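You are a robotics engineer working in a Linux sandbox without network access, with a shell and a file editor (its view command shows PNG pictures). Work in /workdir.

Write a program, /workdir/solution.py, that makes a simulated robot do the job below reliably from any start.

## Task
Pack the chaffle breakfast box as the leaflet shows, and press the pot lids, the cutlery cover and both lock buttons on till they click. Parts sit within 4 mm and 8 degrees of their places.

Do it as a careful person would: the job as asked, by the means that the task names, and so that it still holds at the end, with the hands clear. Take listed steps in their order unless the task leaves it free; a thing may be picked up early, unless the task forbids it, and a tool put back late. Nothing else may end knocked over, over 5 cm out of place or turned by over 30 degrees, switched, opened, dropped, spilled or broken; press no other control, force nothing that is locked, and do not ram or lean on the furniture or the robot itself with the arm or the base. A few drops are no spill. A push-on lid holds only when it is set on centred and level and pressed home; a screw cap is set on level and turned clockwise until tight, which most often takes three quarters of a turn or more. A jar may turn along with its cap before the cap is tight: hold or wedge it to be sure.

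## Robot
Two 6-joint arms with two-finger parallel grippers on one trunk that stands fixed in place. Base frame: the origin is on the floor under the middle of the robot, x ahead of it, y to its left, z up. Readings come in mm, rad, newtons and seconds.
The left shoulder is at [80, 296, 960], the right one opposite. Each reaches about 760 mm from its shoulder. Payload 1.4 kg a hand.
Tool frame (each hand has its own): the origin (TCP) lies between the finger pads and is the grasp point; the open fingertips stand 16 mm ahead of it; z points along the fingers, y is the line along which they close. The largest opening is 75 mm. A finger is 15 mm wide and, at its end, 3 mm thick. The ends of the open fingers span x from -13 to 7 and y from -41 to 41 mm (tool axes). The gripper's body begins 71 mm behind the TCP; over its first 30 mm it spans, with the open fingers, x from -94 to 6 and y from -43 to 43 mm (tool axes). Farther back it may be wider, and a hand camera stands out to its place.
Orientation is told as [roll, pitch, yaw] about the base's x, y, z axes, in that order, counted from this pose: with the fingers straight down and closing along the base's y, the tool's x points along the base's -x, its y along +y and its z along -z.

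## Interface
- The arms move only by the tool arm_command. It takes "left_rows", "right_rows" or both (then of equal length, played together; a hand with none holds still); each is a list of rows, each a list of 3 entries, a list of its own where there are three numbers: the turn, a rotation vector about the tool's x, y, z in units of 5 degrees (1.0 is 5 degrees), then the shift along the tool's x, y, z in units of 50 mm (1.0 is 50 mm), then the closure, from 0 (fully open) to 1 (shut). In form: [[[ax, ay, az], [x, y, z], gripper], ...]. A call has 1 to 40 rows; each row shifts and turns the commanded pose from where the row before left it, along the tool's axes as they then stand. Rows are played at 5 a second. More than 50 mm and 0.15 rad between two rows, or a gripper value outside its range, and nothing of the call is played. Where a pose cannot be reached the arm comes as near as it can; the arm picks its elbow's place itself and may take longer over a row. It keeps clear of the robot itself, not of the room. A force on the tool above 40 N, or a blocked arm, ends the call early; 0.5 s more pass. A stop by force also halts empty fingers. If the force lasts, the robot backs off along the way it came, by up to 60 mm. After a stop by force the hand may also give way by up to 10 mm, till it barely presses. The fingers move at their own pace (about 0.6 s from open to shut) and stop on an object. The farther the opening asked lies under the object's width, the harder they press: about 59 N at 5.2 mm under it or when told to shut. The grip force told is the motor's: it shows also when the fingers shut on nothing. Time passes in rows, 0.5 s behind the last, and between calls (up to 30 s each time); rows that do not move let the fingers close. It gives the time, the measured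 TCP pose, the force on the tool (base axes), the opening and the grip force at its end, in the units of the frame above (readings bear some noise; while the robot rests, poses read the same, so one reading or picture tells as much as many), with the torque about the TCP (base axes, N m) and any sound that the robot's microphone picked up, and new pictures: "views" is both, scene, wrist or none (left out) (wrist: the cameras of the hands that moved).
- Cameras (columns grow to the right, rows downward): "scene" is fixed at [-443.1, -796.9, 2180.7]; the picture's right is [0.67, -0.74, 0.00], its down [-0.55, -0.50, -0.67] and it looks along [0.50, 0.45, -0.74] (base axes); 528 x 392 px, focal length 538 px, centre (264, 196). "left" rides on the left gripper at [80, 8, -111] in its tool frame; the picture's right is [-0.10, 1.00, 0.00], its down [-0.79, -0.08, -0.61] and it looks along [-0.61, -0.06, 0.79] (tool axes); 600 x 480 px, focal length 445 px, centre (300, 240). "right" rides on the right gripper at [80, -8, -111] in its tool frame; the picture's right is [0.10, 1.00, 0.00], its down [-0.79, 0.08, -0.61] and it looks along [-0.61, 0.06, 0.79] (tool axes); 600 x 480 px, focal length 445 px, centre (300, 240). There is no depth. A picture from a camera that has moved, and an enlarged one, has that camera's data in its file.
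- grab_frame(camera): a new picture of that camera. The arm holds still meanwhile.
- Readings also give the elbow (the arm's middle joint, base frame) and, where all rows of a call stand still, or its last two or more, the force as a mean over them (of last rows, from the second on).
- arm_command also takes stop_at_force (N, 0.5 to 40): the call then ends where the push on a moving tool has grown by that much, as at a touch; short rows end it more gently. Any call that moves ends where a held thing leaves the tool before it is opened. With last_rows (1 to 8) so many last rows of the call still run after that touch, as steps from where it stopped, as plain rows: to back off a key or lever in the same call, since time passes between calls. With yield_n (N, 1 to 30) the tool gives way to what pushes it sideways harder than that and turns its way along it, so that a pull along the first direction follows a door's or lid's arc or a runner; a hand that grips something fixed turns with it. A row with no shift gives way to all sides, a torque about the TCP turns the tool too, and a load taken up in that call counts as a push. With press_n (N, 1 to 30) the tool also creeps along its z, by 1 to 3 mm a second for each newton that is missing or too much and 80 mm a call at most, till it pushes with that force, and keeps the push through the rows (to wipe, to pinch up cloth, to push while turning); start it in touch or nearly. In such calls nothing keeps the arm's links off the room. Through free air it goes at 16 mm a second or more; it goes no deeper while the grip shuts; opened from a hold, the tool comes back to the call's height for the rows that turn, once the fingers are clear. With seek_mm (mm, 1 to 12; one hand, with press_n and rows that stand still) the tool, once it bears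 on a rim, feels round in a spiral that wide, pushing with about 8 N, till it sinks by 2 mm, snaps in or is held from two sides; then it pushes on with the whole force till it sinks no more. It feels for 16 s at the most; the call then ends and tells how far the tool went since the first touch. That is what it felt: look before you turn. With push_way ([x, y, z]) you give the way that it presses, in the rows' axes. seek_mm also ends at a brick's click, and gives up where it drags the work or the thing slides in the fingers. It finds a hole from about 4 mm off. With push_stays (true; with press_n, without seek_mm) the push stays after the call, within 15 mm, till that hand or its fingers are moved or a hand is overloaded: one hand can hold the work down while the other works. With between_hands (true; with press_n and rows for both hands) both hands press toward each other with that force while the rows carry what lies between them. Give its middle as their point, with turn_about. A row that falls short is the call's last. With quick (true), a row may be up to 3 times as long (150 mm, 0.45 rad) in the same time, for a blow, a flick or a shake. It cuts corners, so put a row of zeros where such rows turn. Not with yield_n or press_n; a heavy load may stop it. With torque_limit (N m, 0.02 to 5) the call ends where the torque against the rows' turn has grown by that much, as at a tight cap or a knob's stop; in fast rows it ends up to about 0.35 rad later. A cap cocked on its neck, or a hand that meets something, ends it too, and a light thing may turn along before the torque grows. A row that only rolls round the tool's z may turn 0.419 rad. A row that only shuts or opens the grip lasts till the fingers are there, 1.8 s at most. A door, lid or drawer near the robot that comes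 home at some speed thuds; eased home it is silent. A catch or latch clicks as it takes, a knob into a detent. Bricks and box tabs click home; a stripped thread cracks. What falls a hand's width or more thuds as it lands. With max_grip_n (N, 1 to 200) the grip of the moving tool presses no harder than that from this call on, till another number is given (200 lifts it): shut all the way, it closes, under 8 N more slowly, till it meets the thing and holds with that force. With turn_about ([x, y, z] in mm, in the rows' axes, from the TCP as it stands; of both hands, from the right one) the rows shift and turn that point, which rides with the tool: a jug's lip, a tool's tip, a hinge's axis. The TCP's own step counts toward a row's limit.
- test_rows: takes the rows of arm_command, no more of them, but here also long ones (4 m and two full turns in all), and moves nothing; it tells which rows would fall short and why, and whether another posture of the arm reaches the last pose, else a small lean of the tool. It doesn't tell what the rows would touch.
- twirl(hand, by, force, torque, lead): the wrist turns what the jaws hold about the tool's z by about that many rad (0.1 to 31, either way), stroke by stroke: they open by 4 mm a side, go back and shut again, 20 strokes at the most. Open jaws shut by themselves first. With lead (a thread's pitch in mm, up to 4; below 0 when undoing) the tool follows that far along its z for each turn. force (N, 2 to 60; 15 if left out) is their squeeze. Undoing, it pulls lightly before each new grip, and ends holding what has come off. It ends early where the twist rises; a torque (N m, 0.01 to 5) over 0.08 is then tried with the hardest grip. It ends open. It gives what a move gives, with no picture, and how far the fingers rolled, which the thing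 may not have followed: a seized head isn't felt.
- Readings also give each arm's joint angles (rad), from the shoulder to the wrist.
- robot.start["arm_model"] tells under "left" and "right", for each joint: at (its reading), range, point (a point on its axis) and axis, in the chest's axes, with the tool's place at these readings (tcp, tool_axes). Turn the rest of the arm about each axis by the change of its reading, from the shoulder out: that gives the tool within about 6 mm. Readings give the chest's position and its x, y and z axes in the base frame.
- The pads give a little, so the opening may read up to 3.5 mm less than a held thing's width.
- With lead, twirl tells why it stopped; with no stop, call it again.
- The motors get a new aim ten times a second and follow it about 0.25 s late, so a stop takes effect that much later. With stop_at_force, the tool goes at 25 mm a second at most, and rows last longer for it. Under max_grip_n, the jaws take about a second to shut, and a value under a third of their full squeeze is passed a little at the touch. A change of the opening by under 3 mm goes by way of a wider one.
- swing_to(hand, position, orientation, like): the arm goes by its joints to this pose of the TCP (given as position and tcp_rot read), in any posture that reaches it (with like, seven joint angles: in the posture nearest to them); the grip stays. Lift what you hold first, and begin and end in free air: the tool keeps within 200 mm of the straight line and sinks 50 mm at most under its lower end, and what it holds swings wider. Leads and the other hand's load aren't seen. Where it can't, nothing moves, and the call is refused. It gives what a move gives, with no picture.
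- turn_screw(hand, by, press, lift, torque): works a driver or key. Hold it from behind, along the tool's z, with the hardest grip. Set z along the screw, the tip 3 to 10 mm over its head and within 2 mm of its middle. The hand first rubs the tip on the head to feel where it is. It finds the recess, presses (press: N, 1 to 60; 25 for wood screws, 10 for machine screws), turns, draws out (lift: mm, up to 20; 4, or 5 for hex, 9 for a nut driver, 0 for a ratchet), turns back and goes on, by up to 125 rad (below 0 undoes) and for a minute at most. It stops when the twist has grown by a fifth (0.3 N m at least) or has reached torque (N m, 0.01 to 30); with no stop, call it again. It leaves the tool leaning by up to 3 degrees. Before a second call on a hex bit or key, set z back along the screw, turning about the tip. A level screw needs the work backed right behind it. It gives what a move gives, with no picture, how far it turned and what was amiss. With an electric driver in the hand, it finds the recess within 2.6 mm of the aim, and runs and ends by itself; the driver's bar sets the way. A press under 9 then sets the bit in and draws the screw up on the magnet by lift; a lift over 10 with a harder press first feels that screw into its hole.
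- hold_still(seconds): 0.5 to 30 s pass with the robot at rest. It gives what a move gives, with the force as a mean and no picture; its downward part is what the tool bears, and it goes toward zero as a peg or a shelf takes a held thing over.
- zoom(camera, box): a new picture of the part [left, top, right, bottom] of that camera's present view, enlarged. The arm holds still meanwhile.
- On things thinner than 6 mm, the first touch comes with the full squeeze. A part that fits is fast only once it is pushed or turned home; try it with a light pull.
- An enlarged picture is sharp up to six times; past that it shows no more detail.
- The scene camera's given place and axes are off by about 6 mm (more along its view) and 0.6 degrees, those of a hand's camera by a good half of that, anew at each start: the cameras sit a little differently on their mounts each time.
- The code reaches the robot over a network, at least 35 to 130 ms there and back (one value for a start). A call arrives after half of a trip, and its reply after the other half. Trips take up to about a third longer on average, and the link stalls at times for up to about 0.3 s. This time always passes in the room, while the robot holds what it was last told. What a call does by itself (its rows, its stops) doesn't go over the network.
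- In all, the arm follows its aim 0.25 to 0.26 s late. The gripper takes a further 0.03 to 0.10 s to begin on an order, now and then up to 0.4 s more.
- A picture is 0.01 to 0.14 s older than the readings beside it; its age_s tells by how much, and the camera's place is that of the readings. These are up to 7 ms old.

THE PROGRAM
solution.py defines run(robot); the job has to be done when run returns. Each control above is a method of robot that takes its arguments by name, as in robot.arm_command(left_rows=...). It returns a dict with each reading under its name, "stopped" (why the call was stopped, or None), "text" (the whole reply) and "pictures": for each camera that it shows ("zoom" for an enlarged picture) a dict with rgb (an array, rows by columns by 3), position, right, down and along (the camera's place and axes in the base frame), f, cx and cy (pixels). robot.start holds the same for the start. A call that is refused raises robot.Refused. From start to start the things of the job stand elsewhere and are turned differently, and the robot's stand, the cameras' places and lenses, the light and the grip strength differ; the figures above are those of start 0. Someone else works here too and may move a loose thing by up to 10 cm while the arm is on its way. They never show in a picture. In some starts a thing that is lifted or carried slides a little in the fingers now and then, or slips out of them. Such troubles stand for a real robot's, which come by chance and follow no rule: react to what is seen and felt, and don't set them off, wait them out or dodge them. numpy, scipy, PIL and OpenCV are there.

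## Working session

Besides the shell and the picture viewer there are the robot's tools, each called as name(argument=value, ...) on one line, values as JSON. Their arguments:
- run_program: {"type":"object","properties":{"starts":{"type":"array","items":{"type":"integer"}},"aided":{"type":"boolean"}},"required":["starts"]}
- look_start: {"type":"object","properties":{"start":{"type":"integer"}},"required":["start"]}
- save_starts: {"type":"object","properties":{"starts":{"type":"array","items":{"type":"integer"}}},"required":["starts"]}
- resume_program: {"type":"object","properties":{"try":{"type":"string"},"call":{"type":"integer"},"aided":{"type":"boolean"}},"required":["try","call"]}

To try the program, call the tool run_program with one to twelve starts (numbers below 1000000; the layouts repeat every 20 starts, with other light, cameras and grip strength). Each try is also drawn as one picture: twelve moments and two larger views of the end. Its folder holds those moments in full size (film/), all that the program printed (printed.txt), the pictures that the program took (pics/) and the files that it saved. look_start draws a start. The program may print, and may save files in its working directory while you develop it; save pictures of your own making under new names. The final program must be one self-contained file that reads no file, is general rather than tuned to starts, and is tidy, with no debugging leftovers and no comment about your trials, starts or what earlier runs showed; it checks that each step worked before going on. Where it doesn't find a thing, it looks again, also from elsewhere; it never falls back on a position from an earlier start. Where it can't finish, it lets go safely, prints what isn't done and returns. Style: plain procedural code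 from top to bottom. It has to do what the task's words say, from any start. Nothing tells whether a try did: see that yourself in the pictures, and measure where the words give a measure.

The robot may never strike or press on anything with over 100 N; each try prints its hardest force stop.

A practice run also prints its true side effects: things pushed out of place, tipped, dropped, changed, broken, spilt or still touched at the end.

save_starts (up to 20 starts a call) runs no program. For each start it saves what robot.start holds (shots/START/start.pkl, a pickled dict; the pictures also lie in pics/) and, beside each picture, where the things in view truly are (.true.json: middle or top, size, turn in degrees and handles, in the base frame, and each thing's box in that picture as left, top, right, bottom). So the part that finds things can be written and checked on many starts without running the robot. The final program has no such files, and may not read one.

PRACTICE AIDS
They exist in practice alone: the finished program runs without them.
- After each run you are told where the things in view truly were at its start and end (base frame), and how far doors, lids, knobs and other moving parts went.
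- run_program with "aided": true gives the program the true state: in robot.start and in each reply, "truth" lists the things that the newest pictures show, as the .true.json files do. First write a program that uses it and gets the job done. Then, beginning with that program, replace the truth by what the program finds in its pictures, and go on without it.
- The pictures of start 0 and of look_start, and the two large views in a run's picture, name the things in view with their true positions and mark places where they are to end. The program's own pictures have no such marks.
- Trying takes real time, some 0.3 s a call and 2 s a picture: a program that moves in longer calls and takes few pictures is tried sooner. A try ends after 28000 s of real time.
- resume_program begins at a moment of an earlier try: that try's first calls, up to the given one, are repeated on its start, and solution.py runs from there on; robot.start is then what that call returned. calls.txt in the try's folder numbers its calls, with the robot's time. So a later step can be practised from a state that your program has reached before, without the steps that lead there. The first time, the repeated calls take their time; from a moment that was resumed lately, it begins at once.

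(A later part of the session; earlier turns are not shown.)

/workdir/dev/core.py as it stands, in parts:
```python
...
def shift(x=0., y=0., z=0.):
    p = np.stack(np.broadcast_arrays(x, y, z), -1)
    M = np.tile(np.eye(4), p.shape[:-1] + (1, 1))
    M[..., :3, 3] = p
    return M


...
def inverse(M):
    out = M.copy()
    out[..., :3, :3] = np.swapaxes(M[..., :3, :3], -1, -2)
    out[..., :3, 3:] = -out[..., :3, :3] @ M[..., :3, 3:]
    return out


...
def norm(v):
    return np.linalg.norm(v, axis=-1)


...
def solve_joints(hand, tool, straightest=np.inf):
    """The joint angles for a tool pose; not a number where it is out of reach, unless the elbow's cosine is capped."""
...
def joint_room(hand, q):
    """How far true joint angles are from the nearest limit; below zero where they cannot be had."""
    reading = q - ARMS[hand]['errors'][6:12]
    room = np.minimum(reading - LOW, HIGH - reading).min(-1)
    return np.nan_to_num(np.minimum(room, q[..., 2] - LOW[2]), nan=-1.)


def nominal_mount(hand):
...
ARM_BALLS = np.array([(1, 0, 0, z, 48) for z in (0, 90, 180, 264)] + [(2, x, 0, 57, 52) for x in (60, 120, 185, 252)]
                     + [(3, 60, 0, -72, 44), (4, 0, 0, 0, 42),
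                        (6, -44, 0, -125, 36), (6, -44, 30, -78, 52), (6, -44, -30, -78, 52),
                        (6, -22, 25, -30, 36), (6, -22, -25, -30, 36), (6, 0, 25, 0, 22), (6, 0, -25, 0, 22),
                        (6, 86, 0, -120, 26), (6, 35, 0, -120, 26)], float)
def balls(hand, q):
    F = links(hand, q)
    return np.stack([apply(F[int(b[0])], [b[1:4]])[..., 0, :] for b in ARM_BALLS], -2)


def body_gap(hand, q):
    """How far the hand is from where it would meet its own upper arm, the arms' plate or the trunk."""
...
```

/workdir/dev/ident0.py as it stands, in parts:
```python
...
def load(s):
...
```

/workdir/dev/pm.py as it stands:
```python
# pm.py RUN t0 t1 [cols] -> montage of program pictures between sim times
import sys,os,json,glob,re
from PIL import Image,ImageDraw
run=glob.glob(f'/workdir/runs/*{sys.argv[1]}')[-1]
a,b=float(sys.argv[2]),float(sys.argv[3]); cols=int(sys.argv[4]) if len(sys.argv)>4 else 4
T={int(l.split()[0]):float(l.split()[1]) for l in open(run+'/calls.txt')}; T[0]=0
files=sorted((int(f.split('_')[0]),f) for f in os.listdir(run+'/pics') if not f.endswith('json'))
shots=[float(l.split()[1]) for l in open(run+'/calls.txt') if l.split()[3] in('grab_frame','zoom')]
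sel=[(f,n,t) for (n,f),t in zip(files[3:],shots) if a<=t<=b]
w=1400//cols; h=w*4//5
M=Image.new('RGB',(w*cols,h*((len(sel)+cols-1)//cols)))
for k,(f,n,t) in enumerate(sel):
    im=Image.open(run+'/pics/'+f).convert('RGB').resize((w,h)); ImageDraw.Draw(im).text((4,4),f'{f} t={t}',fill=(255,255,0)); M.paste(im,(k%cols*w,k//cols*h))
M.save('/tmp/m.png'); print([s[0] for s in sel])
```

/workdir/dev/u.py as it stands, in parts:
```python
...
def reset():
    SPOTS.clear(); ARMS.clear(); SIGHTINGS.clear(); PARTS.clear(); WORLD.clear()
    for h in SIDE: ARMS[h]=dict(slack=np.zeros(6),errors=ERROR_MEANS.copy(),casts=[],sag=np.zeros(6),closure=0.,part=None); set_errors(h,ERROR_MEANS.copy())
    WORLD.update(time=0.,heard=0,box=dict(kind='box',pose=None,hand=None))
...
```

View /workdir/runs/041_start236/pics/764_right.png

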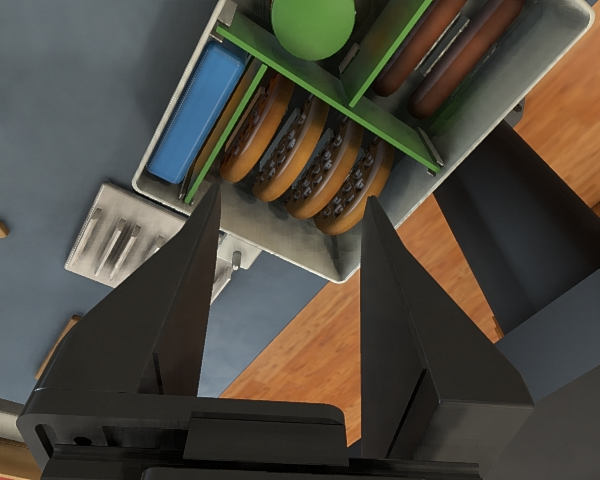

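```bash
cd /workdir; cat src/k_job.py
```

```text
# ---------------------------------------------------------------- the job

# The leaflet's steps in their order: the part, what it goes on, and its seat there.
STEPS = ([('long divider', 'box', shift(z=FLOOR) @ about(2, np.pi / 2))]
         + [('short divider', 'box', shift(x, y, FLOOR)) for x, y in zip((-55, 55), DIVIDER_ROWS)]
         + [('sausage', 'box', shift(55.2, y, FLOOR + 0.2)) for y in SAUSAGE_ROWS[::-1]]
         + [('ice pack', 'box', shift(-55.2, 66.2, FLOOR))]
         + [('chaffle', 'box', shift(-55.2, y, FLOOR)) for y in CHAFFLE_ROWS]
         + [(pot, 'box', shift(x, RING_ROW, FLOOR)) for pot, x in zip(('syrup pot', 'cheese pot'), RINGS)]
         + [('pot lid', pot, shift(z=29)) for pot in ('syrup pot', 'cheese pot')]
         + [('lid', 'box', shift(z=RIM))]
         + [('button', 'box', shift(x, 0, RIM + 4.9)) for x in PINS]
         + [('fork', 'lid', shift(0, 11.8, 4.2)), ('spoon', 'lid', shift(0, -11.8, 4.2)), ('cover', 'lid', shift(z=7.3))])
FLAT = ('lid', 'ice pack', 'rack', 'cover', 'board', 'cheese pot', 'syrup pot', 'fork', 'pot lid', 'button')
FIXED = ('rack', 'board', 'stand')


def lacking(name):
    return max(sum(step[0] == name for step in STEPS), 1) - sum(part['kind'] == name for part in PARTS)


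def take_stock():
    """Looks over the table and finds all that is on it."""
    y, PARTS[1:] = WORLD['box']['pose'][1, 3], []
    views = survey((260, y - 520), (830, y + 600))
    map_table(views)
    low, high = table_corners()
    for pose in find('dividers', views, low - 40, high + 40, 1, True):
        stand = dict(kind='stand', pose=pose, place=pose, hand=None)
        PARTS.extend([stand] + [dict(kind=name, pose=pose @ seat, hand=None, on=stand) for name, seat in IN_STAND])
    for names, flat in ((FLAT, True), (('ice pack', 'chaffle', 'sausage'), False), (('spoon',), True)):
        for name in filter(lacking, names):
            PARTS.extend(dict(kind=name, pose=pose, hand=None) for pose in find(name, views, low - 40, high + 40, lacking(name), flat))
        if names is FLAT:
            recalibrate(views, [part for part in PARTS if not part.get('on')])
    for part in PARTS:
        i, j = cells(apply(part['pose'], KINDS[part['kind']]['cloud']))
        if WORLD['fixtures'][i, j].max() > TABLE + 20:
            WORLD['fixtures'][:i.max() + 40, j.min() - 10:j.max() + 10] = TABLE
    for name, _, _ in STEPS:
        if lacking(name):
            PARTS.append(dict(kind=name, pose=None, hand=None))
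            with contextlib.suppress(Setback):
                look_for(PARTS[-1])


def held():
    return [arm['part'] for arm in ARMS.values() if arm['part']]


def choose_pick(part, task):
    """The hand and the grip for picking a part up, if any: one that can set it down too, or else pass it on."""
    name, maps, options = part['kind'], relief(), []
    taken = {hand: leavings(hand, name, task) for hand in SIDE}
    for hand in hands_for(part['pose']):
        grips = picks(hand, part, maps)
        if len(grips['mark']):
            options.append((top_mark(grips) - 20, hand, grips))
            if len(taken[hand]['mark']) and grips['sound'][0]:
                both = improved(hand, name, varied(grips, 250), [taking(part, maps), task])
                options.append((top_mark(both), hand, both))
    for mark, hand, grips in list(options):
        hope = mark + 20 + top_mark(taken[OTHER[hand]]) - 8
        if 'leave' not in grips and grips['sound'][:1].any() and hope > max(option[0] for option in options) and KINDS[name]['size'][0] > 60:
            plan = plan_handover(hand, name, grips, taken[OTHER[hand]], maps)
            if plan:
                options.append((plan['mark'] - 9.5, hand, plan['given']))
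    if not options:
        return None, None
    _, hand, grips = max(options, key=lambda option: (option[2]['sound'][:1].any(), option[0]))
    return hand, some_of(grips, [0])


def park(part, hands):
    """Stands a held part on the table, within reach of one of the hands. If its grip allows no better, it is left aslant and looked for."""
    for most in (0, 0.7, 1.6):
        task = parking(part, relief(), hands, tilt=most * part['grasp'][1, :3])
        way = way_down(part, task)
        if len(way['mark']):
            set_down(part, task, way['leave'])
            return look_for(part) if most else None
    raise Setback(f'there is no way to set the {part["kind"]} down')


def change_grip(part, task, direct):
    """Passes a held part on, or stands it on the table, if that makes for a better grip; tells whether it did."""
    hand, name, maps = part['hand'], part['kind'], relief()
    taken, large = leavings(OTHER[hand], name, task), KINDS[name]['size'][0] > 60
    if large and top_mark(taken) - 7.5 > top_mark(direct):
        plan = plan_handover(hand, name, in_hand(part), taken, maps)
        if plan and plan['taken']['mark'][0] - 7.5 > top_mark(direct):
            hand_over(part, plan)
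            return True
    if len(direct['mark']):
        return False
    if 'divider' in name or part['which'] and name != 'lid':
        grips = best_of(square_grips(name, 1500))
        plan = plan_handover(hand, name, in_hand(part), some_of(grips, grips['which'] == 0), maps)
        if plan:
            hand_over(part, plan)
            return True
    park(part, [hand if top_mark(leavings(hand, name, task)) > top_mark(taken) else OTHER[hand]])
    return True


def recover(trouble):
    """Gets the hands clear after a setback and finds what has been lost."""
    print(f'trying again at {WORLD["time"]:.0f} s, because {trouble}')
    for hand, arm in ARMS.items():
        update_held()
        part, arm['sag'] = arm['part'], 0.3 * arm['sag']
        if part and not feels(hand, part['width']):
            part['lost'] = True
            let_go(hand, 15)
        elif part and part.pop('astray', False):
            park(part, [hand])
            part['lost'] = True
        if headroom(hand, true_joints(hand)[None], relief())[0] < 0:
            rise(hand, 20)
    for hand, arm in sorted(ARMS.items(), key=lambda item: bool(item[1]['part'])):
        if any(part.get('lost') for part in PARTS) if arm['part'] else arm_gap(hand, true_joints(hand)) < 60:
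            with contextlib.suppress(Setback):
                stand_aside(hand)
    for part in PARTS:
        if part.get('lost') and part['pose'] is not None:
            look_for(part)
        part['lost'] = False


def persist(action, *arguments, tries=10):
    """Does an action, and tries it anew after each setback."""
    trouble = None
    for _ in range(tries):
        try:
            if trouble:
                recover(trouble)
            return action(*arguments)
        except TROUBLES as setback:
            trouble = setback
    raise trouble


def take_up(part, task_for):
    """Picks a part up with a task in mind; a far one is first drawn near enough for a good grip."""
    while True:
        hand, grips = choose_pick(part, task_for(relief([part])))
        stand, sound = lowest(part), bool(hand) and grips['sound'][0]
        far = min(norm((centre_of(part) - shoulder(h))[:2]) for h in SIDE) > 510
        if sound or part.get('fetches', 0) >= (4 if stand['kind'] == 'stand' else 9):
            break
        if stand['kind'] == 'stand':
            fetch(part)
        elif far and stand is part and (not hand or top_mark(grips) < 1):
            draw_near(part)
        else:
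            break
        part['fetches'] = part.get('fetches', 0) + 1
    if not hand:
        part['lost'] = True
        raise Setback(f'no hand can get hold of the {part["kind"]}')
    if sound and stand['kind'] == 'stand' and len(riders(stand)) == 1 and overturn(stand, 24):
        turn_back(hand, part)
    else:
        grab(hand, part, grips)
        lift_out(hand, part, sound, stand if stand['kind'] == 'stand' else None)


def deliver(part, task_for, base=None):
    """Takes a part to where a task wants it, changing the grip on the way if need be; returns the hand that left it."""
    for _ in range(4):
        if not part['hand']:
            take_up(part, task_for)
        hand, task = part['hand'], task_for(relief())
        way = way_down(part, task)
        if top_mark(way) > 2.5 or not change_grip(part, task, way):
            set_down(part, task, way['leave'], base)
            return hand
    raise Setback(f'no grip serves for the {part["kind"]}')


def box_goal():
    """Where the box is within easy reach with few things in the way, and those things."""
    box, others = WORLD['box']['pose'], [part for part in standing() if lowest(part) is not WORLD['box']]
    dx, dy = (v.ravel() for v in np.meshgrid(np.arange(0., -200, -5), np.arange(-100., 101, 10)))
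    corners = apply(shift(dx, dy) @ box, panel(-55, 55, -65, 65, 0))[..., :2]
    far = np.min([norm(corners - shoulder(hand)[:2]) for hand in SIDE], 0).max(1)
    costs = (np.maximum(far - 500, 0) / 18) ** 2 + np.hypot(dx, dy) / 300 + (3 if riders(WORLD['box']) else 0.3) * (np.hypot(dx, dy) > 0)
    costs += np.maximum(400 - box[0, 3] - dx, 0) / 50 * (dx < 0)
    costs[(box[0, 3] + dx - 105 < table_corners()[0][0]) & (dx < 0)] = np.inf
    waiting = [part for part in others if not part.get('done')]
    for name, on, seat in STEPS:
        for part in [part for part in waiting if part['kind'] == name and on == 'box'][:1]:
            waiting = [other for other in waiting if other is not part]
            reaches = {hand: norm((centre_of(part) - shoulder(hand))[:2]) for hand in SIDE}
            hands = [hand for hand in SIDE if reaches[hand] <= max(580, min(reaches.values()))]
            far = np.min([norm(((shift(dx, dy) @ box @ seat)[:, :3, 3] - shoulder(hand))[:, :2]) for hand in hands], 0)
            costs += np.clip((far - 550) / 60, 0, 1) * (2 if 'divider' in name else 0.8)
    shares, in_way = np.linspace(0.2, 1, 5)[:, None], []
    for part in others:
        points = apply(part['pose'], EDGE_CLOUDS[part['kind']])
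        local = abs(apply(inverse(shift(dx * shares, dy * shares) @ box), points)[..., :2]) - [111 + 24 * (points[:, 2].max() > TABLE + 48), 83]
        gaps = local.max(-1).min(-1)
        in_way.append((gaps.min(0) < min(6, gaps[:, dx ** 2 + dy ** 2 == 0].min() - 1)) | (gaps[-1] < (6 if part['kind'] in FIXED else 15)))
        costs += in_way[-1] * (100 if part['kind'] in FIXED or 'divider' in part['kind'] else 1 + KINDS[part['kind']]['size'][0] / 150)
    k = costs.argmin()
    return shift(dx[k], dy[k]) @ box, [part for part, hit in zip(others, in_way) if hit[k] and part['kind'] not in FIXED]


def drag_box(goal):
    """Draws the box over the table by its wall."""
    box, maps, options = WORLD['box'], relief(), []
    move = shift(*(goal - box['pose'])[:2, 3], 0)
    for hand in [hand for hand in SIDE if not ARMS[hand]['part']]:
        grips = picks(hand, box, maps)
        ease = comfort(hand, move @ box['pose'] @ grips['tool'])
        options.append((hand, best_of({**grips, 'mark': np.where(ease > 0.2, grips['mark'] + ease, -np.inf)}, 1)))
    hand, grips = max(options, key=lambda option: top_mark(option[1]))
    if not len(grips['mark']):
        raise Setback('no hand can get hold of the box')
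    grab(hand, box, grips)
    drag(hand, move @ tool_pose(hand), box, move @ box['pose'])
    last_look(hand, box, tool_pose(hand) @ shift(z=HOVER), relief())


def bring_box_near(wanted):
    """Draws the box to where the arms reach into all of it, having put aside what is in the way. A wanted part may stay in its hand."""
    box = WORLD['box']
    goal, in_way = box_goal()
    if riders(box):
        box['place'] = box['pose']
    if norm((goal - box['pose'])[:2, 3]) > 8:
        lane = [solid(np.vstack([apply(pose, block(-135, 135, -95, 95, 0, RIM)) for pose in (box['pose'], goal)]))]
        for part in [part for part in held() if in_way or part['kind'] != wanted] + in_way:
            deliver(part, lambda maps: parking(part, maps, list(SIDE), lane))
        for part in held():
            stand_aside(part['hand'])
        drag_box(goal)
    box['place'] = box['pose']


def seat_error(part, pose):
    """How far (mm) and by what angle (degrees) a part is off its seat; of cutlery, the roll is not judged."""
    shape = KINDS[part['kind']]
    turns = unscrew(inverse(pose) @ part['pose'] @ shape['alike'])[:, 3:] * [part['kind'] not in RELEASE, 1, 1]
    return centre_of(part) - apply(pose, [shape['middle']])[0], norm(turns).min() / DEG


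def in_seat(part, pose):
    """Whether a part sits well enough. The ice pack has play between its walls, which is taken out later."""
    miss, angle = seat_error(part, pose)
    return norm(miss[:2]) < (10 if part['kind'] == 'ice pack' else 3.6) and miss[2] < 3 and angle < 7


def check_seat(hand, part, seat):
    """Looks from both hands whether a part that has just been let go sits as it should, or has caught on something."""
    views, prior, pose = look_at_both(hand, part, [true_joints(hand)]), resting(part, 3, 4, 0.6), part['pose']
    seated, lean = fit_widely(part, views, prior, pose)[2], min(14 / KINDS[part['kind']]['size'][0], 0.17)
    if seated < 0.75:
        loose = resting(part, 3, 4, 10)
        fits = [fit_part(part, views, loose, start=pose @ shift(z=z) @ about(1, k * lean)) for z, k in ((0, 0), (7, 0), (7, 1), (7, -1))]
        pose, _, support, count, _ = max(fits, key=lambda fit: fit[2] * min(fit[3], 40))
        if support > max(seated + 0.1, 0.5) and count > 25:
            follow(part, pose)
            prior = loose
    if observe(views, bearers(part['on']) + [(part, prior)])[1][-1] < 0.35:
        part.update(lost=True, on=None)
        raise Setback(f'the {part["kind"]} is not in its seat')
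    if not in_seat(part, part['on']['pose'] @ seat):
        raise Setback(f'the {part["kind"]} sits askew')


def centre_lengthwise(part, seat):
    """Shoves the ice pack to the middle of its compartment; the hand goes farther each time until the pack follows."""
    box, slack, before = WORLD['box'], 4, np.zeros(3)
    for _ in range(6):
        way = -(seat_error(part, box['pose'] @ seat)[0] @ box['pose'][:3, 0]) * box['pose'][:3, 0]
        if norm(way) < 2.5:
            break
        slack, before = slack + 4 * np.sign(way @ before), way
        check_seat(shove(part, way, slack), part, seat)


def has_clicked(part, base):
    """Whether there has been a click since a part was brought to its seat."""
    return part['kind'] in PRESSED and part.get('on') is base and WORLD['heard'] > part.get('heard', np.inf)


def pack(part, base, seat):
    """Puts a part into its seat, unless it has just been heard or found there, and presses it home if it is to click."""
    name = part['kind']
    if has_clicked(part, base) or part.pop('found', False) and not part['hand'] and in_seat(part, base['pose'] @ seat):
        part.update(on=base, seat=seat, heard=WORLD['heard'] - has_clicked(part, base))
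    elif name == 'ice pack' and part.get('on') is base and norm(seat_error(part, base['pose'] @ seat)[0]) < 14 and part.get('easings', 0) < 3:
        part['easings'] = part.get('easings', 0) + 1
        check_seat(ease_off_guide(part, seat), part, seat)
    else:
        hand = deliver(part, lambda maps: seating(part, base['pose'] @ seat, maps), base)
        if not has_clicked(part, base):
            check_seat(hand, part, seat)
    if name == 'ice pack':
        centre_lengthwise(part, seat)
    if name in PRESSED and not has_clicked(part, base):
        part['presses'] = part.get('presses', 0) + 1
        if not press_home(part) and (part['presses'] < 2 or seat_error(part, base['pose'] @ seat)[0][2] > 1):
            raise Setback(f'the {name} has not clicked')
    part.update(done=True, clicked=has_clicked(part, base))
    for arm in ARMS.values():
        arm['shunned'].clear()


def press_anew():
    """If a part has been heard to come off, presses on those that have clicked and can still be got at, till it clicks again."""
    clicked = [part for part in PARTS if part.get('clicked')]
    shut = any(part['kind'] == 'lid' and part.get('done') for part in PARTS)
    for part in clicked:
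        if WORLD['heard'] < len(clicked) and not (shut and part['kind'] == 'pot lid'):
            press_home(part)


def still_seated(part, views):
    """Fits a packed part anew; false only where the pictures clearly show that it is gone or off its seat."""
    seat = part['on']['pose'] @ part['seat']
    pose, _, support, count, _ = fit_widely(part, views, resting(part, 3, 4, 2), seat)
    part['found'] = support > 0.6 and count > 40
    if not part['found']:
        return support > 0.2 or count < 60
    follow(part, pose)
    miss, angle = seat_error(part, seat)
    return norm(miss) < 4.2 and angle < 8


def misplaced():
    """Looks into the box before it is shut, twice if in doubt; returns the steps that have to be done again."""
    box = WORLD['box']
    suspects = [part for part in riders(box) if part.get('done') and not riders(part)]
    for _ in range(2):
        views = look_closer('box', box['pose'], [], 2.5)
        pose, _, support, _, _ = fit_widely(box, views, resting(box, 2, 1, 0.2), box['pose'])
        follow(box, pose if support > 0.55 else box['pose'])
        suspects = [part for part in suspects if support > 0.55 and not still_seated(part, views)]
        if not suspects:
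            break
    for part in suspects:
        part['done'] = False
    return [(part['kind'], 'box', part['seat']) for part in suspects]


def do_step(name, on, seat):
    """One step of the leaflet, with the part of its kind that is best to be had."""
    box, base = WORLD['box'], next(part for part in PARTS if part['kind'] == on)
    if 'place' not in box or norm((box['pose'] - box['place'])[:2, 3]) > 25:
        bring_box_near(name)
    for stray in [part for part in held() if part['kind'] != name]:
        park(stray, list(SIDE))

    def distance(part):
        return min(norm(centre_of(part) - shoulder(hand)) for hand in SIDE) * (-1 if 'divider' in name else 1)
    waiting = [part for part in PARTS if part['kind'] == name and not part.get('done')]
    if all(part['pose'] is None for part in waiting):
        look_for(waiting[0])
    waiting = [part for part in waiting if part['pose'] is not None]
    part = min(waiting, key=lambda part: (not part['hand'], part.get('on') is not base, distance(part)))
    if name == 'lid' and not part['hand'] and part['pose'][1, 0] > 0:
        part['pose'] = part['pose'] @ about(2, np.pi)
    pack(part, base, seat)


def make_ready():
    """Finds the box, calibrates both arms on it and takes stock of the table."""
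    persist(find_box)
    for hand in ('right', 'left'):
        persist(calibrate_arm, hand)
        persist(travel, hand, home(hand))
    persist(take_stock, tries=3)


def make_safe():
    """Sets down what the hands hold, if need be right where they are, and takes them clear of the table."""
    for hand, arm in ARMS.items():
        with contextlib.suppress(*TROUBLES):
            if arm['part']:
                persist(park, arm['part'], [hand], tries=2)
        with contextlib.suppress(*TROUBLES):
            if arm['part']:
                height = apply(tool_pose(hand), carried(hand))[:, 2].min() - TABLE
                lower(hand, shift(z=-height) @ tool_pose(hand), np.arange(height, -4, -8))
        with contextlib.suppress(*TROUBLES):
            grip(hand, max(arm['opening'], arm['part']['width'] + 12 if arm['part'] else 0))
            arm['part'] = None
            if headroom(hand, true_joints(hand)[None], relief())[0] < 0:
                rise(hand, 20)
            travel(hand, home(hand))


def report():
    """Prints how far each packed part was off its place when last seen, and what is not done."""
    packed, notes = [part for part in PARTS if part.get('done')], []
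    for part in packed:
        miss, angle = seat_error(part, part['on']['pose'] @ part['seat'])
        notes.append(f'{part["kind"]} clicked' if part.get('clicked') else f'{part["kind"]} {norm(miss):.1f} mm/{angle:.0f} deg')
    print('packed:', ', '.join(notes))
    left = Counter(step[0] for step in STEPS) - Counter(part['kind'] for part in packed)
    print('not done: ' + ', '.join(left.elements()) if left else 'the job is done')


def run(robot):
    try:
        begin(robot)
        make_ready()
        for step in STEPS:
            for earlier in persist(misplaced) if step[0] == 'lid' else ():
                persist(do_step, *earlier)
            persist(do_step, *step)
            persist(press_anew)
    except Exception as trouble:
        print('stopped, because', trouble)
    make_safe()
    report()
```

```bash
cd /workdir/dev; cat > ho233.py <<'EOF'
from u import *
import json
reset()
d='/workdir/runs/041_start233/pics/'
Q={}
for f in ('383_left','384_right','385_left','383_right','384_left','385_right','386_left','387_right','408_left','409_right','412_left'):
    try: j=json.load(open(d+f+'.json'))
    except Exception: continue
    h=f.split('_')[1]
    C=shift(*j['position']); C[:3,:3]=np.c_[j['right'],j['down'],j['along']]
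    T=C@inverse(nominal_mount(h))
    q=solve_joints(h,T,0.9999); Q[f]=q
    print(f,T[:3,3],'z',T[:3,2],'y',T[:3,1],'q',q,'room',joint_room(h,q),'body',body_gap(h,q))
a,b=balls('left',Q['386_left']),balls('right',Q['387_right'])
apart=norm(a[:,None]-b[None])-ARM_BALLS[:,4:]-ARM_BALLS[:,4]
print(apart.min(),np.unravel_index(apart.argmin(),apart.shape))
EOF
python3 ho233.py; cd ..; grep -n "HAND_BALLS" -A8 src/h_grips.py | head -60; grep -n "def backing" -A14 src/h_grips.py; grep -n "def comfort" -A14 src/h_grips.py; python3 dev/pm.py 041_start233 514 564 3
```

```text
386_left [431.71  75.96 944.1 ] z [-0.03 -0.73 -0.68] y [ 0.06  0.68 -0.73] q [0.24 0.61 1.39 0.94 0.77 0.26] room 0.5196393167538819 body 135.5956605476004
387_right [466.99 -48.21 864.82] z [ 0.    0.65 -0.76] y [-1.    0.08  0.06] q [ 0.41  0.68  1.45  0.7   0.92 -0.95] room 0.674500713013879 body 209.96698017267522
408_left [327.44  52.47 946.69] z [ 0.3  -0.41 -0.86] y [-0.39  0.77 -0.51] q [0.55 0.01 2.07 0.57 1.37 1.1 ] room 0.9592533473690783 body 100.27099336932994
409_right [468.44 -46.57 833.39] z [ 0.01  0.65 -0.76] y [-1.    0.08  0.05] q [ 0.41  0.72  1.51  0.58  0.93 -0.95] room 0.6788744178210938 body 215.47842882291133
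412_left [638.73 122.46 839.15] z [ 0.36 -0.64 -0.68] y [0.89 0.46 0.04] q [ 0.18  1.07  0.91  0.57  0.97 -0.74] room 0.421033484854334 body 215.98131248158234
49.287377063906774 (np.int64(16), np.int64(11))
283:HAND_BALLS = np.array([(x, s * y, z, r, s) for s in (1, -1) for x, y, z, r in
284-                       ((-2, 1, 10, 7), (-7, 2, -1, 11), (-13, 4, -17, 18), (-12, 8, -42, 19), (-40, 8, -48, 22))]
285-                      + [(x, y, -82, 42, 0) for x in (-22, -66) for y in (-31, 31)]
286-                      + [(-44, 0, -130, 36, 0), (-44, 0, -175, 40, 0), (86, 0, -120, 27, 0), (35, 0, -120, 22, 0)], float)
287-
288-
289-def hand_balls(tools, openings):
290:    return apply(tools, HAND_BALLS[:, :3] + np.multiply.outer(openings, HAND_BALLS[:, 4:] * [0, 0.5, 0]))
291-
292-
293-def backing(name, tool):
294-    """How far back along its fingers a hand must go from a grip for them to be clear of the part."""
295-    return FINGERTIP + 6 - apply(inverse(tool), KINDS[name]['hull'])[..., 2].min(-1)
296-
297-
298-def varied(grips, count):
--
314:    radii, giver, gaps = HAND_BALLS[:, 3], hand_balls(given['grip'], given['width']).astype(np.float32), np.inf
315-    for back in (0, 25):
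316-        taker = hand_balls(taken['grip'] @ shift(z=-back), taken['width'] + 18).astype(np.float32)
317-        gaps = np.minimum(gaps, [(norm(taker[:, :, None] - each) - radii[:, None] - radii).min((1, 2)) for each in giver])
318-        body = (norm(taker[:, 10:, None] - shape['cloud']) - radii[10:, None]).min((1, 2))
319-        gaps = np.where(body > 0, gaps, -1)
320-    marks = np.where(gaps > 3, given['mark'][:, None] + taken['mark'] + np.minimum(gaps, 12) / 6, -np.inf)
321-    for _ in range(12):
322-        i, j = np.unravel_index(marks.argmax(), marks.shape)
293:def backing(name, tool):
294-    """How far back along its fingers a hand must go from a grip for them to be clear of the part."""
295-    return FINGERTIP + 6 - apply(inverse(tool), KINDS[name]['hull'])[..., 2].min(-1)
296-
297-
298-def varied(grips, count):
299-    """The best grips, leaving out those that are much like a better one."""
300-    for step in (5, 7, 10, 14, 20):
301-        keys = np.c_[grips['which'], grips['grip'][:, :3, 3] / step, grips['grip'][:, :3, 2] * 28 / step, grips['grip'][:, :3, 1]].round()
302-        rows = np.sort(np.unique(keys, axis=0, return_index=True)[1])
303-        if len(rows) < 1.5 * count:
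304-            break
305-    return some_of(grips, rows[:count])
306-
307-
133:def comfort(hand, tools, q=None):
134-    """How easily the arm takes tool poses: 1 with room to spare, below 0 where it cannot."""
135-    q = solve_joints(hand, tools) if q is None else q
136-    reach = 516 * (np.cos(0.115) - np.cos((np.nan_to_num(q[..., 2]) - 0.24) / 2))
137-    return np.minimum(np.minimum(joint_room(hand, q) / 0.15, reach / 20), 1)
138-
139-
140-def rate(hand, tools, openings, worth, maps, lift):
141-    """Marks for tool poses at which to take or leave a part, coming from and going to a height above."""
142-    shape = tools.shape[:-2]
143-    tools, openings, worth = tools.reshape(-1, 4, 4), np.broadcast_to(openings, shape).ravel(), np.broadcast_to(worth, shape).ravel()
144-    marks, worth = np.full(len(tools), -np.inf), worth - np.arccos(np.clip(-tools[:, 2, 2], -1, 1)) ** 2
145-    some = np.flatnonzero(np.isfinite(worth) & (tools[:, 2, 2] < -0.25))
146-    for height in (lift, 0):
147-        q = solve_joints(hand, shift(z=height) @ tools[some])
['426_right.png', '427_left.png', '428_left.png', '434_left.png', '435_right.png', '451_left.png', '453_left.png']
```

View /tmp/m.png

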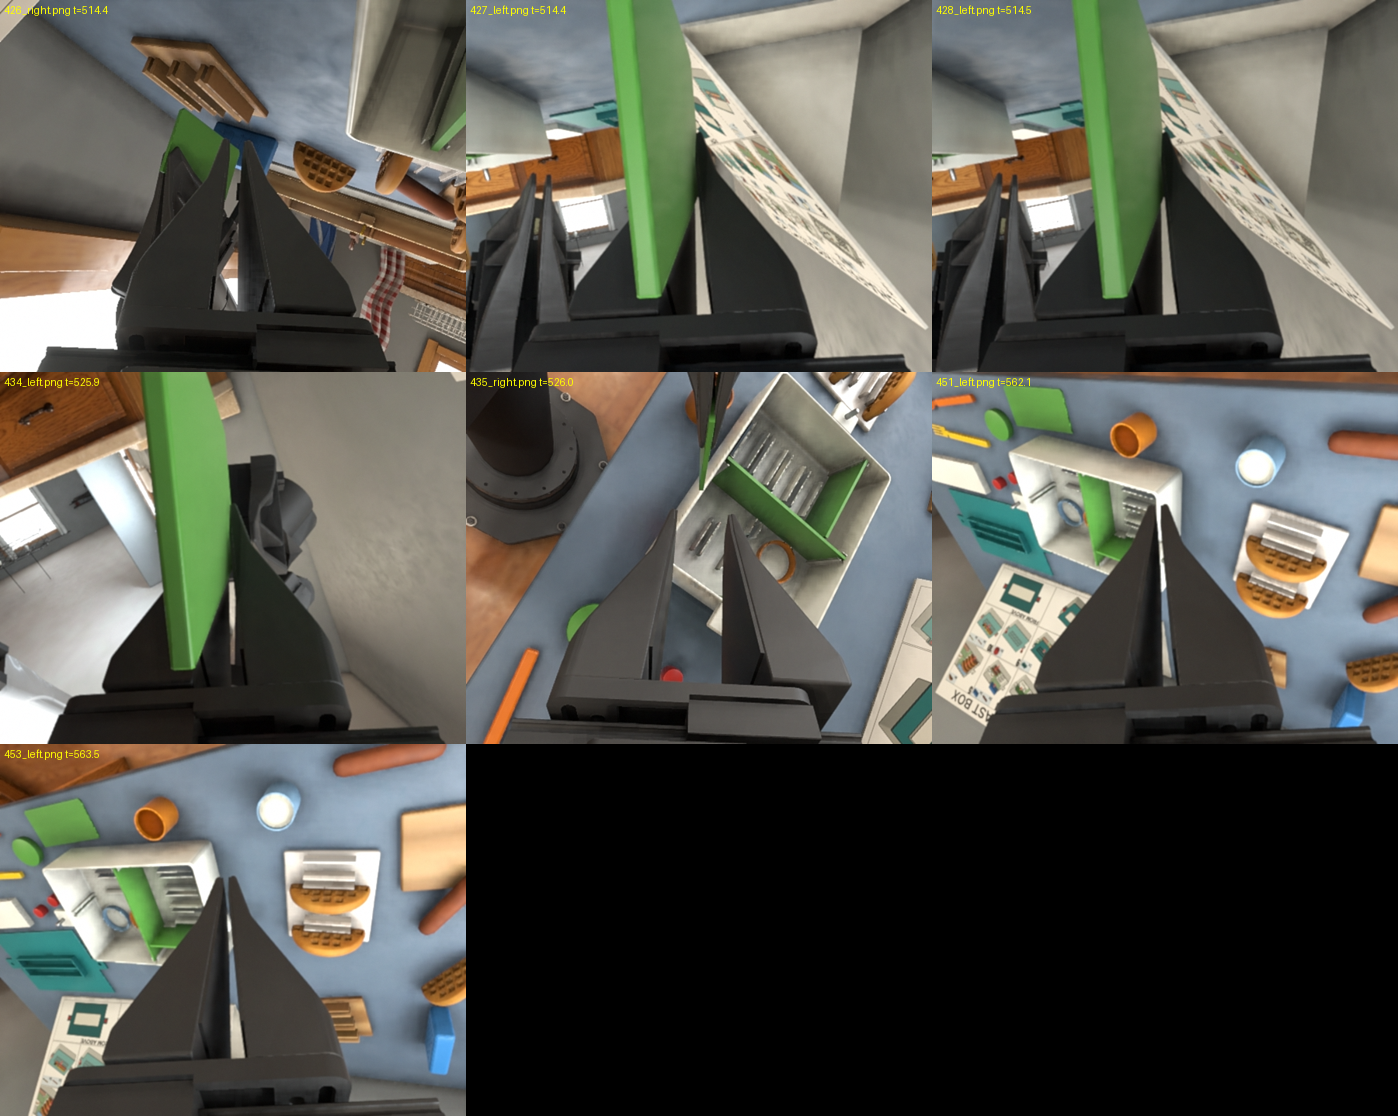

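```bash
cd /workdir/dev; sed -i "s/for f in (.*):/for f in ('426_right','428_left','434_left','435_right','451_left','453_left'):/; s/386_left/434_left/; s/387_right/435_right/" ho233.py; python3 ho233.py; ls ../runs/041_start233/pics | grep json | awk -F_ '$1>=425 && $1<=462' | tr '\n' ' '; sed -n 405,425p ../runs/041_start233/calls.txt; cat ../src/i_observing.py | sed -n 1,140p
```

```text
426_right [538.21 -21.9  827.36] z [ 0.47  0.59 -0.66] y [-0.87  0.4  -0.27] q [ 0.48  0.72  1.68 -0.06  1.26 -0.64] room 1.0118170627746794 body 233.335930644636
428_left [640.39  93.19 829.39] z [ 0.15 -0.84 -0.53] y [0.99 0.11 0.1 ] q [ 0.16  1.33  0.52  0.82  0.64 -1.09] room 0.030353269408674 body 203.71447336855158
434_left [ 298.31 -136.11  904.27] z [ 0.46 -0.87 -0.17] y [0.87 0.4  0.29] q [ 1.1   0.43  2.38 -1.06  1.59 -0.28] room 0.4748204735264552 body 38.742678739603534
435_right [ 315.43 -202.94  951.03] z [-0.13  0.74 -0.66] y [0.89 0.37 0.25] q [-0.17  0.32  1.96  1.24  0.78  0.74] room 0.29859455960568315 body 102.24875506934907
451_left [233.97 150.66 989.39] z [ 0.01 -0.45 -0.89] y [-0.01  0.89 -0.45] q [ 0.33 -0.21  2.05  1.14  1.13  0.38] room 0.39638859702819085 body 59.891053285307635
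453_left [ 263.49  166.88 1013.33] z [-0.07 -0.26 -0.96] y [ 0.19  0.94 -0.27] q [0.36 0.02 1.7  1.4  1.3  0.17] room 0.1336151367356413 body 55.468569057657504
37.22307497629782 (np.int64(14), np.int64(16))
426_right.json 427_left.json 428_left.json 434_left.json 435_right.json 451_left.json 453_left.json 455_left.json 457_right.json 459_right.json 461_right.json 405 562.1 s arm_command
406 562.1 s grab_frame
407 563.5 s arm_command
408 563.5 s grab_frame
409 565.7 s arm_command
410 565.8 s grab_frame
411 568.4 s arm_command
412 568.4 s grab_frame
413 570.7 s arm_command
414 570.8 s grab_frame
415 572.1 s arm_command
416 572.2 s grab_frame
417 574.0 s arm_command
418 574.0 s grab_frame
419 576.8 s arm_command
420 578.3 s arm_command
421 578.4 s grab_frame
422 580.3 s arm_command
423 580.4 s grab_frame
424 581.7 s arm_command
425 581.8 s grab_frame


# ---------------------------------------------------------------- close looks

def follow(part, pose):
    """Gives a part a new pose; what sits on it goes along."""
    for rider in riders(part):
        follow(rider, pose @ inverse(part['pose']) @ rider['pose'])
    part['pose'] = pose


def update_held():
    for hand, arm in ARMS.items():
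        if arm['part']:
            arm['part']['pose'] = tool_pose(hand) @ arm['part']['grasp']


def around(part, without=()):
    """The solids of the other parts that may hide it."""
    return solids_of(near(centre_of(part), [p for p in PARTS if p['pose'] is not None and not any(p is w for w in (part, *without))], 200))


def resting(part, mm=2., degrees=2., loose=0.4):
    """The prior for a part that stands on something; loose is how far its height and lean may differ."""
    if part.get('on') and part['on']['kind'] == 'stand':
        return prior_at(part['pose'], np.zeros(3), part['pose'], mm, 0.8, loose, 6, loose / 2, 0.8)
    return prior_at(part['pose'], KINDS[part['kind']]['middle'], np.eye(4), mm, mm, loose, loose / 2, loose / 2, degrees)


def gripped(part, mm=1.5, degrees=1.5):
    """The prior for a part between the fingers."""
    return prior_at(part['pose'], inverse(part['grasp'])[:3, 3], tool_pose(part['hand']), mm, 0.8, mm, 1.2, degrees, 1.2)


def bearers(base):
    """A part and what it sits on, with their priors, from the bottom up; one that has been packed starts from its seat."""
    if base is None:
        return []
    if base.get('done'):
        follow(base, base['on']['pose'] @ base['seat'])
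    spreads = {'box': (1.5, 0.6, 0.2), 'stand': (1.5, 2, 0.1), 'lid': (0.7, 0.4, 0.3)}.get(base['kind'], (1.5, 2))
    return bearers(base.get('on')) + [(base, resting(base, *spreads))]


def seen_as(part):
    """The shape by which a part is best seen, and the solids that may hide it. The stand's dividers and the box's lid count with it."""
    these = [rider for rider in riders(part) if part['kind'] == 'stand' or rider['kind'] == 'lid' and rider.get('done')]
    return with_riders(part, these), around(part, these + [top for rider in these for top in riders(rider)])


def fit_part(part, views, prior, reaches=(10, 7, 5, 3, 2, 2), start=None):
    shape, others = seen_as(part)
    return track(shape, part['pose'] if start is None else start, views, prior, reaches, others, part['pose'])


def fit_widely(part, views, prior, pose):
    """Fits a part that is expected at a pose, from several starts if the first fit is poor."""
    shape, others = seen_as(part)
    enough, gain = (0.68, 0.12) if part['kind'] == 'box' else (0.82, 0.08)
    best = first = track(shape, pose, views, prior, (10, 7, 5, 3, 2, 2), others)
    for move in np.kron(np.eye(6)[[3, 1, 0, 5][('divider' not in part['kind']):]], [[1], [-1]]) * [3 + 0.06 * shape['size'][0], 4, 0, 0.17, 0, 0.06]:
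        if best[2] > enough or first[3] <= 25:
            break
        fit = track(shape, pose @ screw(move), views, prior, (13, 9, 6, 4, 2, 2), others, pose)
        if fit[2] > max(best[2], first[2] + gain, 0.5) and fit[3] > 0.6 * first[3]:
            best = fit
    return best


def observe(views, things):
    """Corrects the poses of parts by what the hands see from where they stand.

    Each part comes with its prior, which holds it to the one before it if it sits on that.
    Returns for each hand what leads from its computed pose to its true one, and for each part
    the share of its outline that was found (not a number where too little of it is in sight to tell).
    """
    update_held()
    n, hands, supports, move = 6 * len(things), list(SIDE), [], np.eye(4)
    H = block_diag(np.zeros((n, n)), *[np.linalg.inv(spread_at(tool_pose(h), 0.8, 0.2)) for h in hands])
    g, floor = np.zeros(n + 12), np.linalg.inv(weights(0.15, 0.15, 0.15, 0.1, 0.1, 0.1))
    for k, (part, prior) in enumerate(things):
        local, own, borne = adjoint(inverse(part['pose'])), np.eye(6, n + 12, 6 * k), k > 0 and part.get('on') is things[k - 1][0]
        J = own - local @ adjoint(part['on']['pose']) @ np.eye(6, n + 12, 6 * k - 6) if borne else own
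        H, move = H + J.T @ prior @ J, move if borne else np.eye(4)
        pose, _, support, count, evidence = fit_widely(part, views, prior, move @ part['pose'])
        supports.append(support if count > 25 else np.nan)
        if support > 0.35:
            move, offset = pose @ inverse(part['pose']), unscrew(inverse(part['pose']) @ pose)
            for view, information, pull in evidence:
                J = own + sum(sign * local @ np.eye(6, n + 12, n + 6 * hands.index(h)) for h, sign in ((part['hand'], 1), (view['hand'], -1)) if h)
                term = np.linalg.solve(np.eye(6) + information @ floor, np.c_[information, pull + information @ offset])
                H, g = H + J.T @ term[:, :6] @ J, g + J.T @ term[:, 6]
    steps = np.linalg.solve(H, g).reshape(-1, 6)
    for (part, _), pose in zip(things, [part['pose'] @ screw(step) for (part, _), step in zip(things, steps)]):
        follow(part, pose)
        if part['hand']:
            part['grasp'] = inverse(tool_pose(part['hand'])) @ pose
    tools = {h: tool_pose(h) for h in hands}
    return {h: tools[h] @ screw(adjoint(inverse(tools[h])) @ step) @ inverse(tools[h]) for h, step in zip(hands, steps[-2:])}, supports


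def riders(part):
    return [other for other in PARTS if other.get('on') is part and other['pose'] is not None]


def with_riders(part, these=None):
    """The shape of a part together with all that sits on it, or with these of its riders."""
    shape = dict(KINDS[part['kind']])
    for rider in riders(part) if these is None else these:
        M, more = inverse(part['pose']) @ rider['pose'], with_riders(rider)
        shape.update(outlines=shape['outlines'] + [(apply(M, corners), colour) for corners, colour in more['outlines']],
                     solids=shape['solids'] + moved(M, more['solids']), colour=shape['colour'] + '+' + more['colour'],
                     **{key: np.vstack([shape[key], apply(M, more[key])]) for key in ('hull', 'cloud')})
    return shape


def lowest(part):
    return lowest(part['on']) if part.get('on') else part


def find_again(part, views, reach=20):
    """Finds a part that has been pushed by about so far, with what sits on it; tells whether it did."""
    shape, middle = with_riders(part), centre_of(part)
    others = solids_of([p for p in near(middle, standing([part]), 200) if lowest(p) is not part and lowest(part) is not p])
    x, y, yaw = (RANDOM.normal(size=(50 * reach, 3)) * [reach, reach, 0.35] * RANDOM.choice([0.3, 1], (50 * reach, 3))).T
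    poses = shift(middle[0] + x, middle[1] + y, middle[2]) @ about(2, yaw) @ shift(*-middle) @ part['pose']
    spread = adjoint(inverse(part['pose']) @ shift(*middle))[:, [0, 1, 5]] * [5, 5, 0.07]
    hunted = hunt(shape, poses, views, [hunting_maps(view, shape, others) for view in views], spread, rounds=4)[0]
    fits = []
    for pose in [*hunted[:12:4], *poses[np.argsort(np.hypot(x, y) + 60 * abs(yaw))[:600:50]]]:
        prior = prior_at(pose, shape['middle'], np.eye(4), 12, 12, 0.2, 0.05, 0.05, 12)
        fits.append(track(shape, pose, views, prior, (18, 12, 8, 5, 3, 2, 2), others))
        if fits[-1][2] > 0.7 and fits[-1][3] > 40:
            break
    pose, _, support, count, _ = max(fits, key=lambda fit: fit[2] * min(fit[3], 40))
    found = support > (0.42 if part['kind'] == 'stand' else 0.55) and count > 25
    if found:
        follow(part, pose)
    return found
```

```bash
cd /workdir; python3 - <<'EOF'
from PIL import Image
d='runs/041_start233/pics/'
a=Image.open(d+'434_left.png').convert('RGB').point(lambda v:int(255*(v/255)**0.6)).resize((900,720))
b=Image.open(d+'435_right.png').convert('RGB').point(lambda v:int(255*(v/255)**0.6)).crop((200,0,420,240)).resize((660,720),Image.BICUBIC)
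M=Image.new('RGB',(1560,720)); M.paste(a,(0,0)); M.paste(b,(900,0)); M.save('/tmp/m.png')
EOF
awk '{d=$2-p; p=$2; if ($4=="arm_command" && d>5.2 && d<5.9) print FILENAME, $1, $2, d}' runs/04[01]_*/calls.txt | awk '{if ($1==f && $2==n+1) print; f=$1; n=$2}'
```

```text
runs/040_start205/calls.txt 705 954.5 5.3
runs/040_start219/calls.txt 922 1316.3 5.4
runs/041_start220/calls.txt 742 1056.8 5.2
runs/041_start222/calls.txt 719 1005.5 5.4
runs/041_start222/calls.txt 732 1032.9 5.4
runs/041_start233/calls.txt 395 541.1 5.5
runs/041_start233/calls.txt 396 546.7 5.6
runs/041_start234/calls.txt 696 963.6 5.6
```

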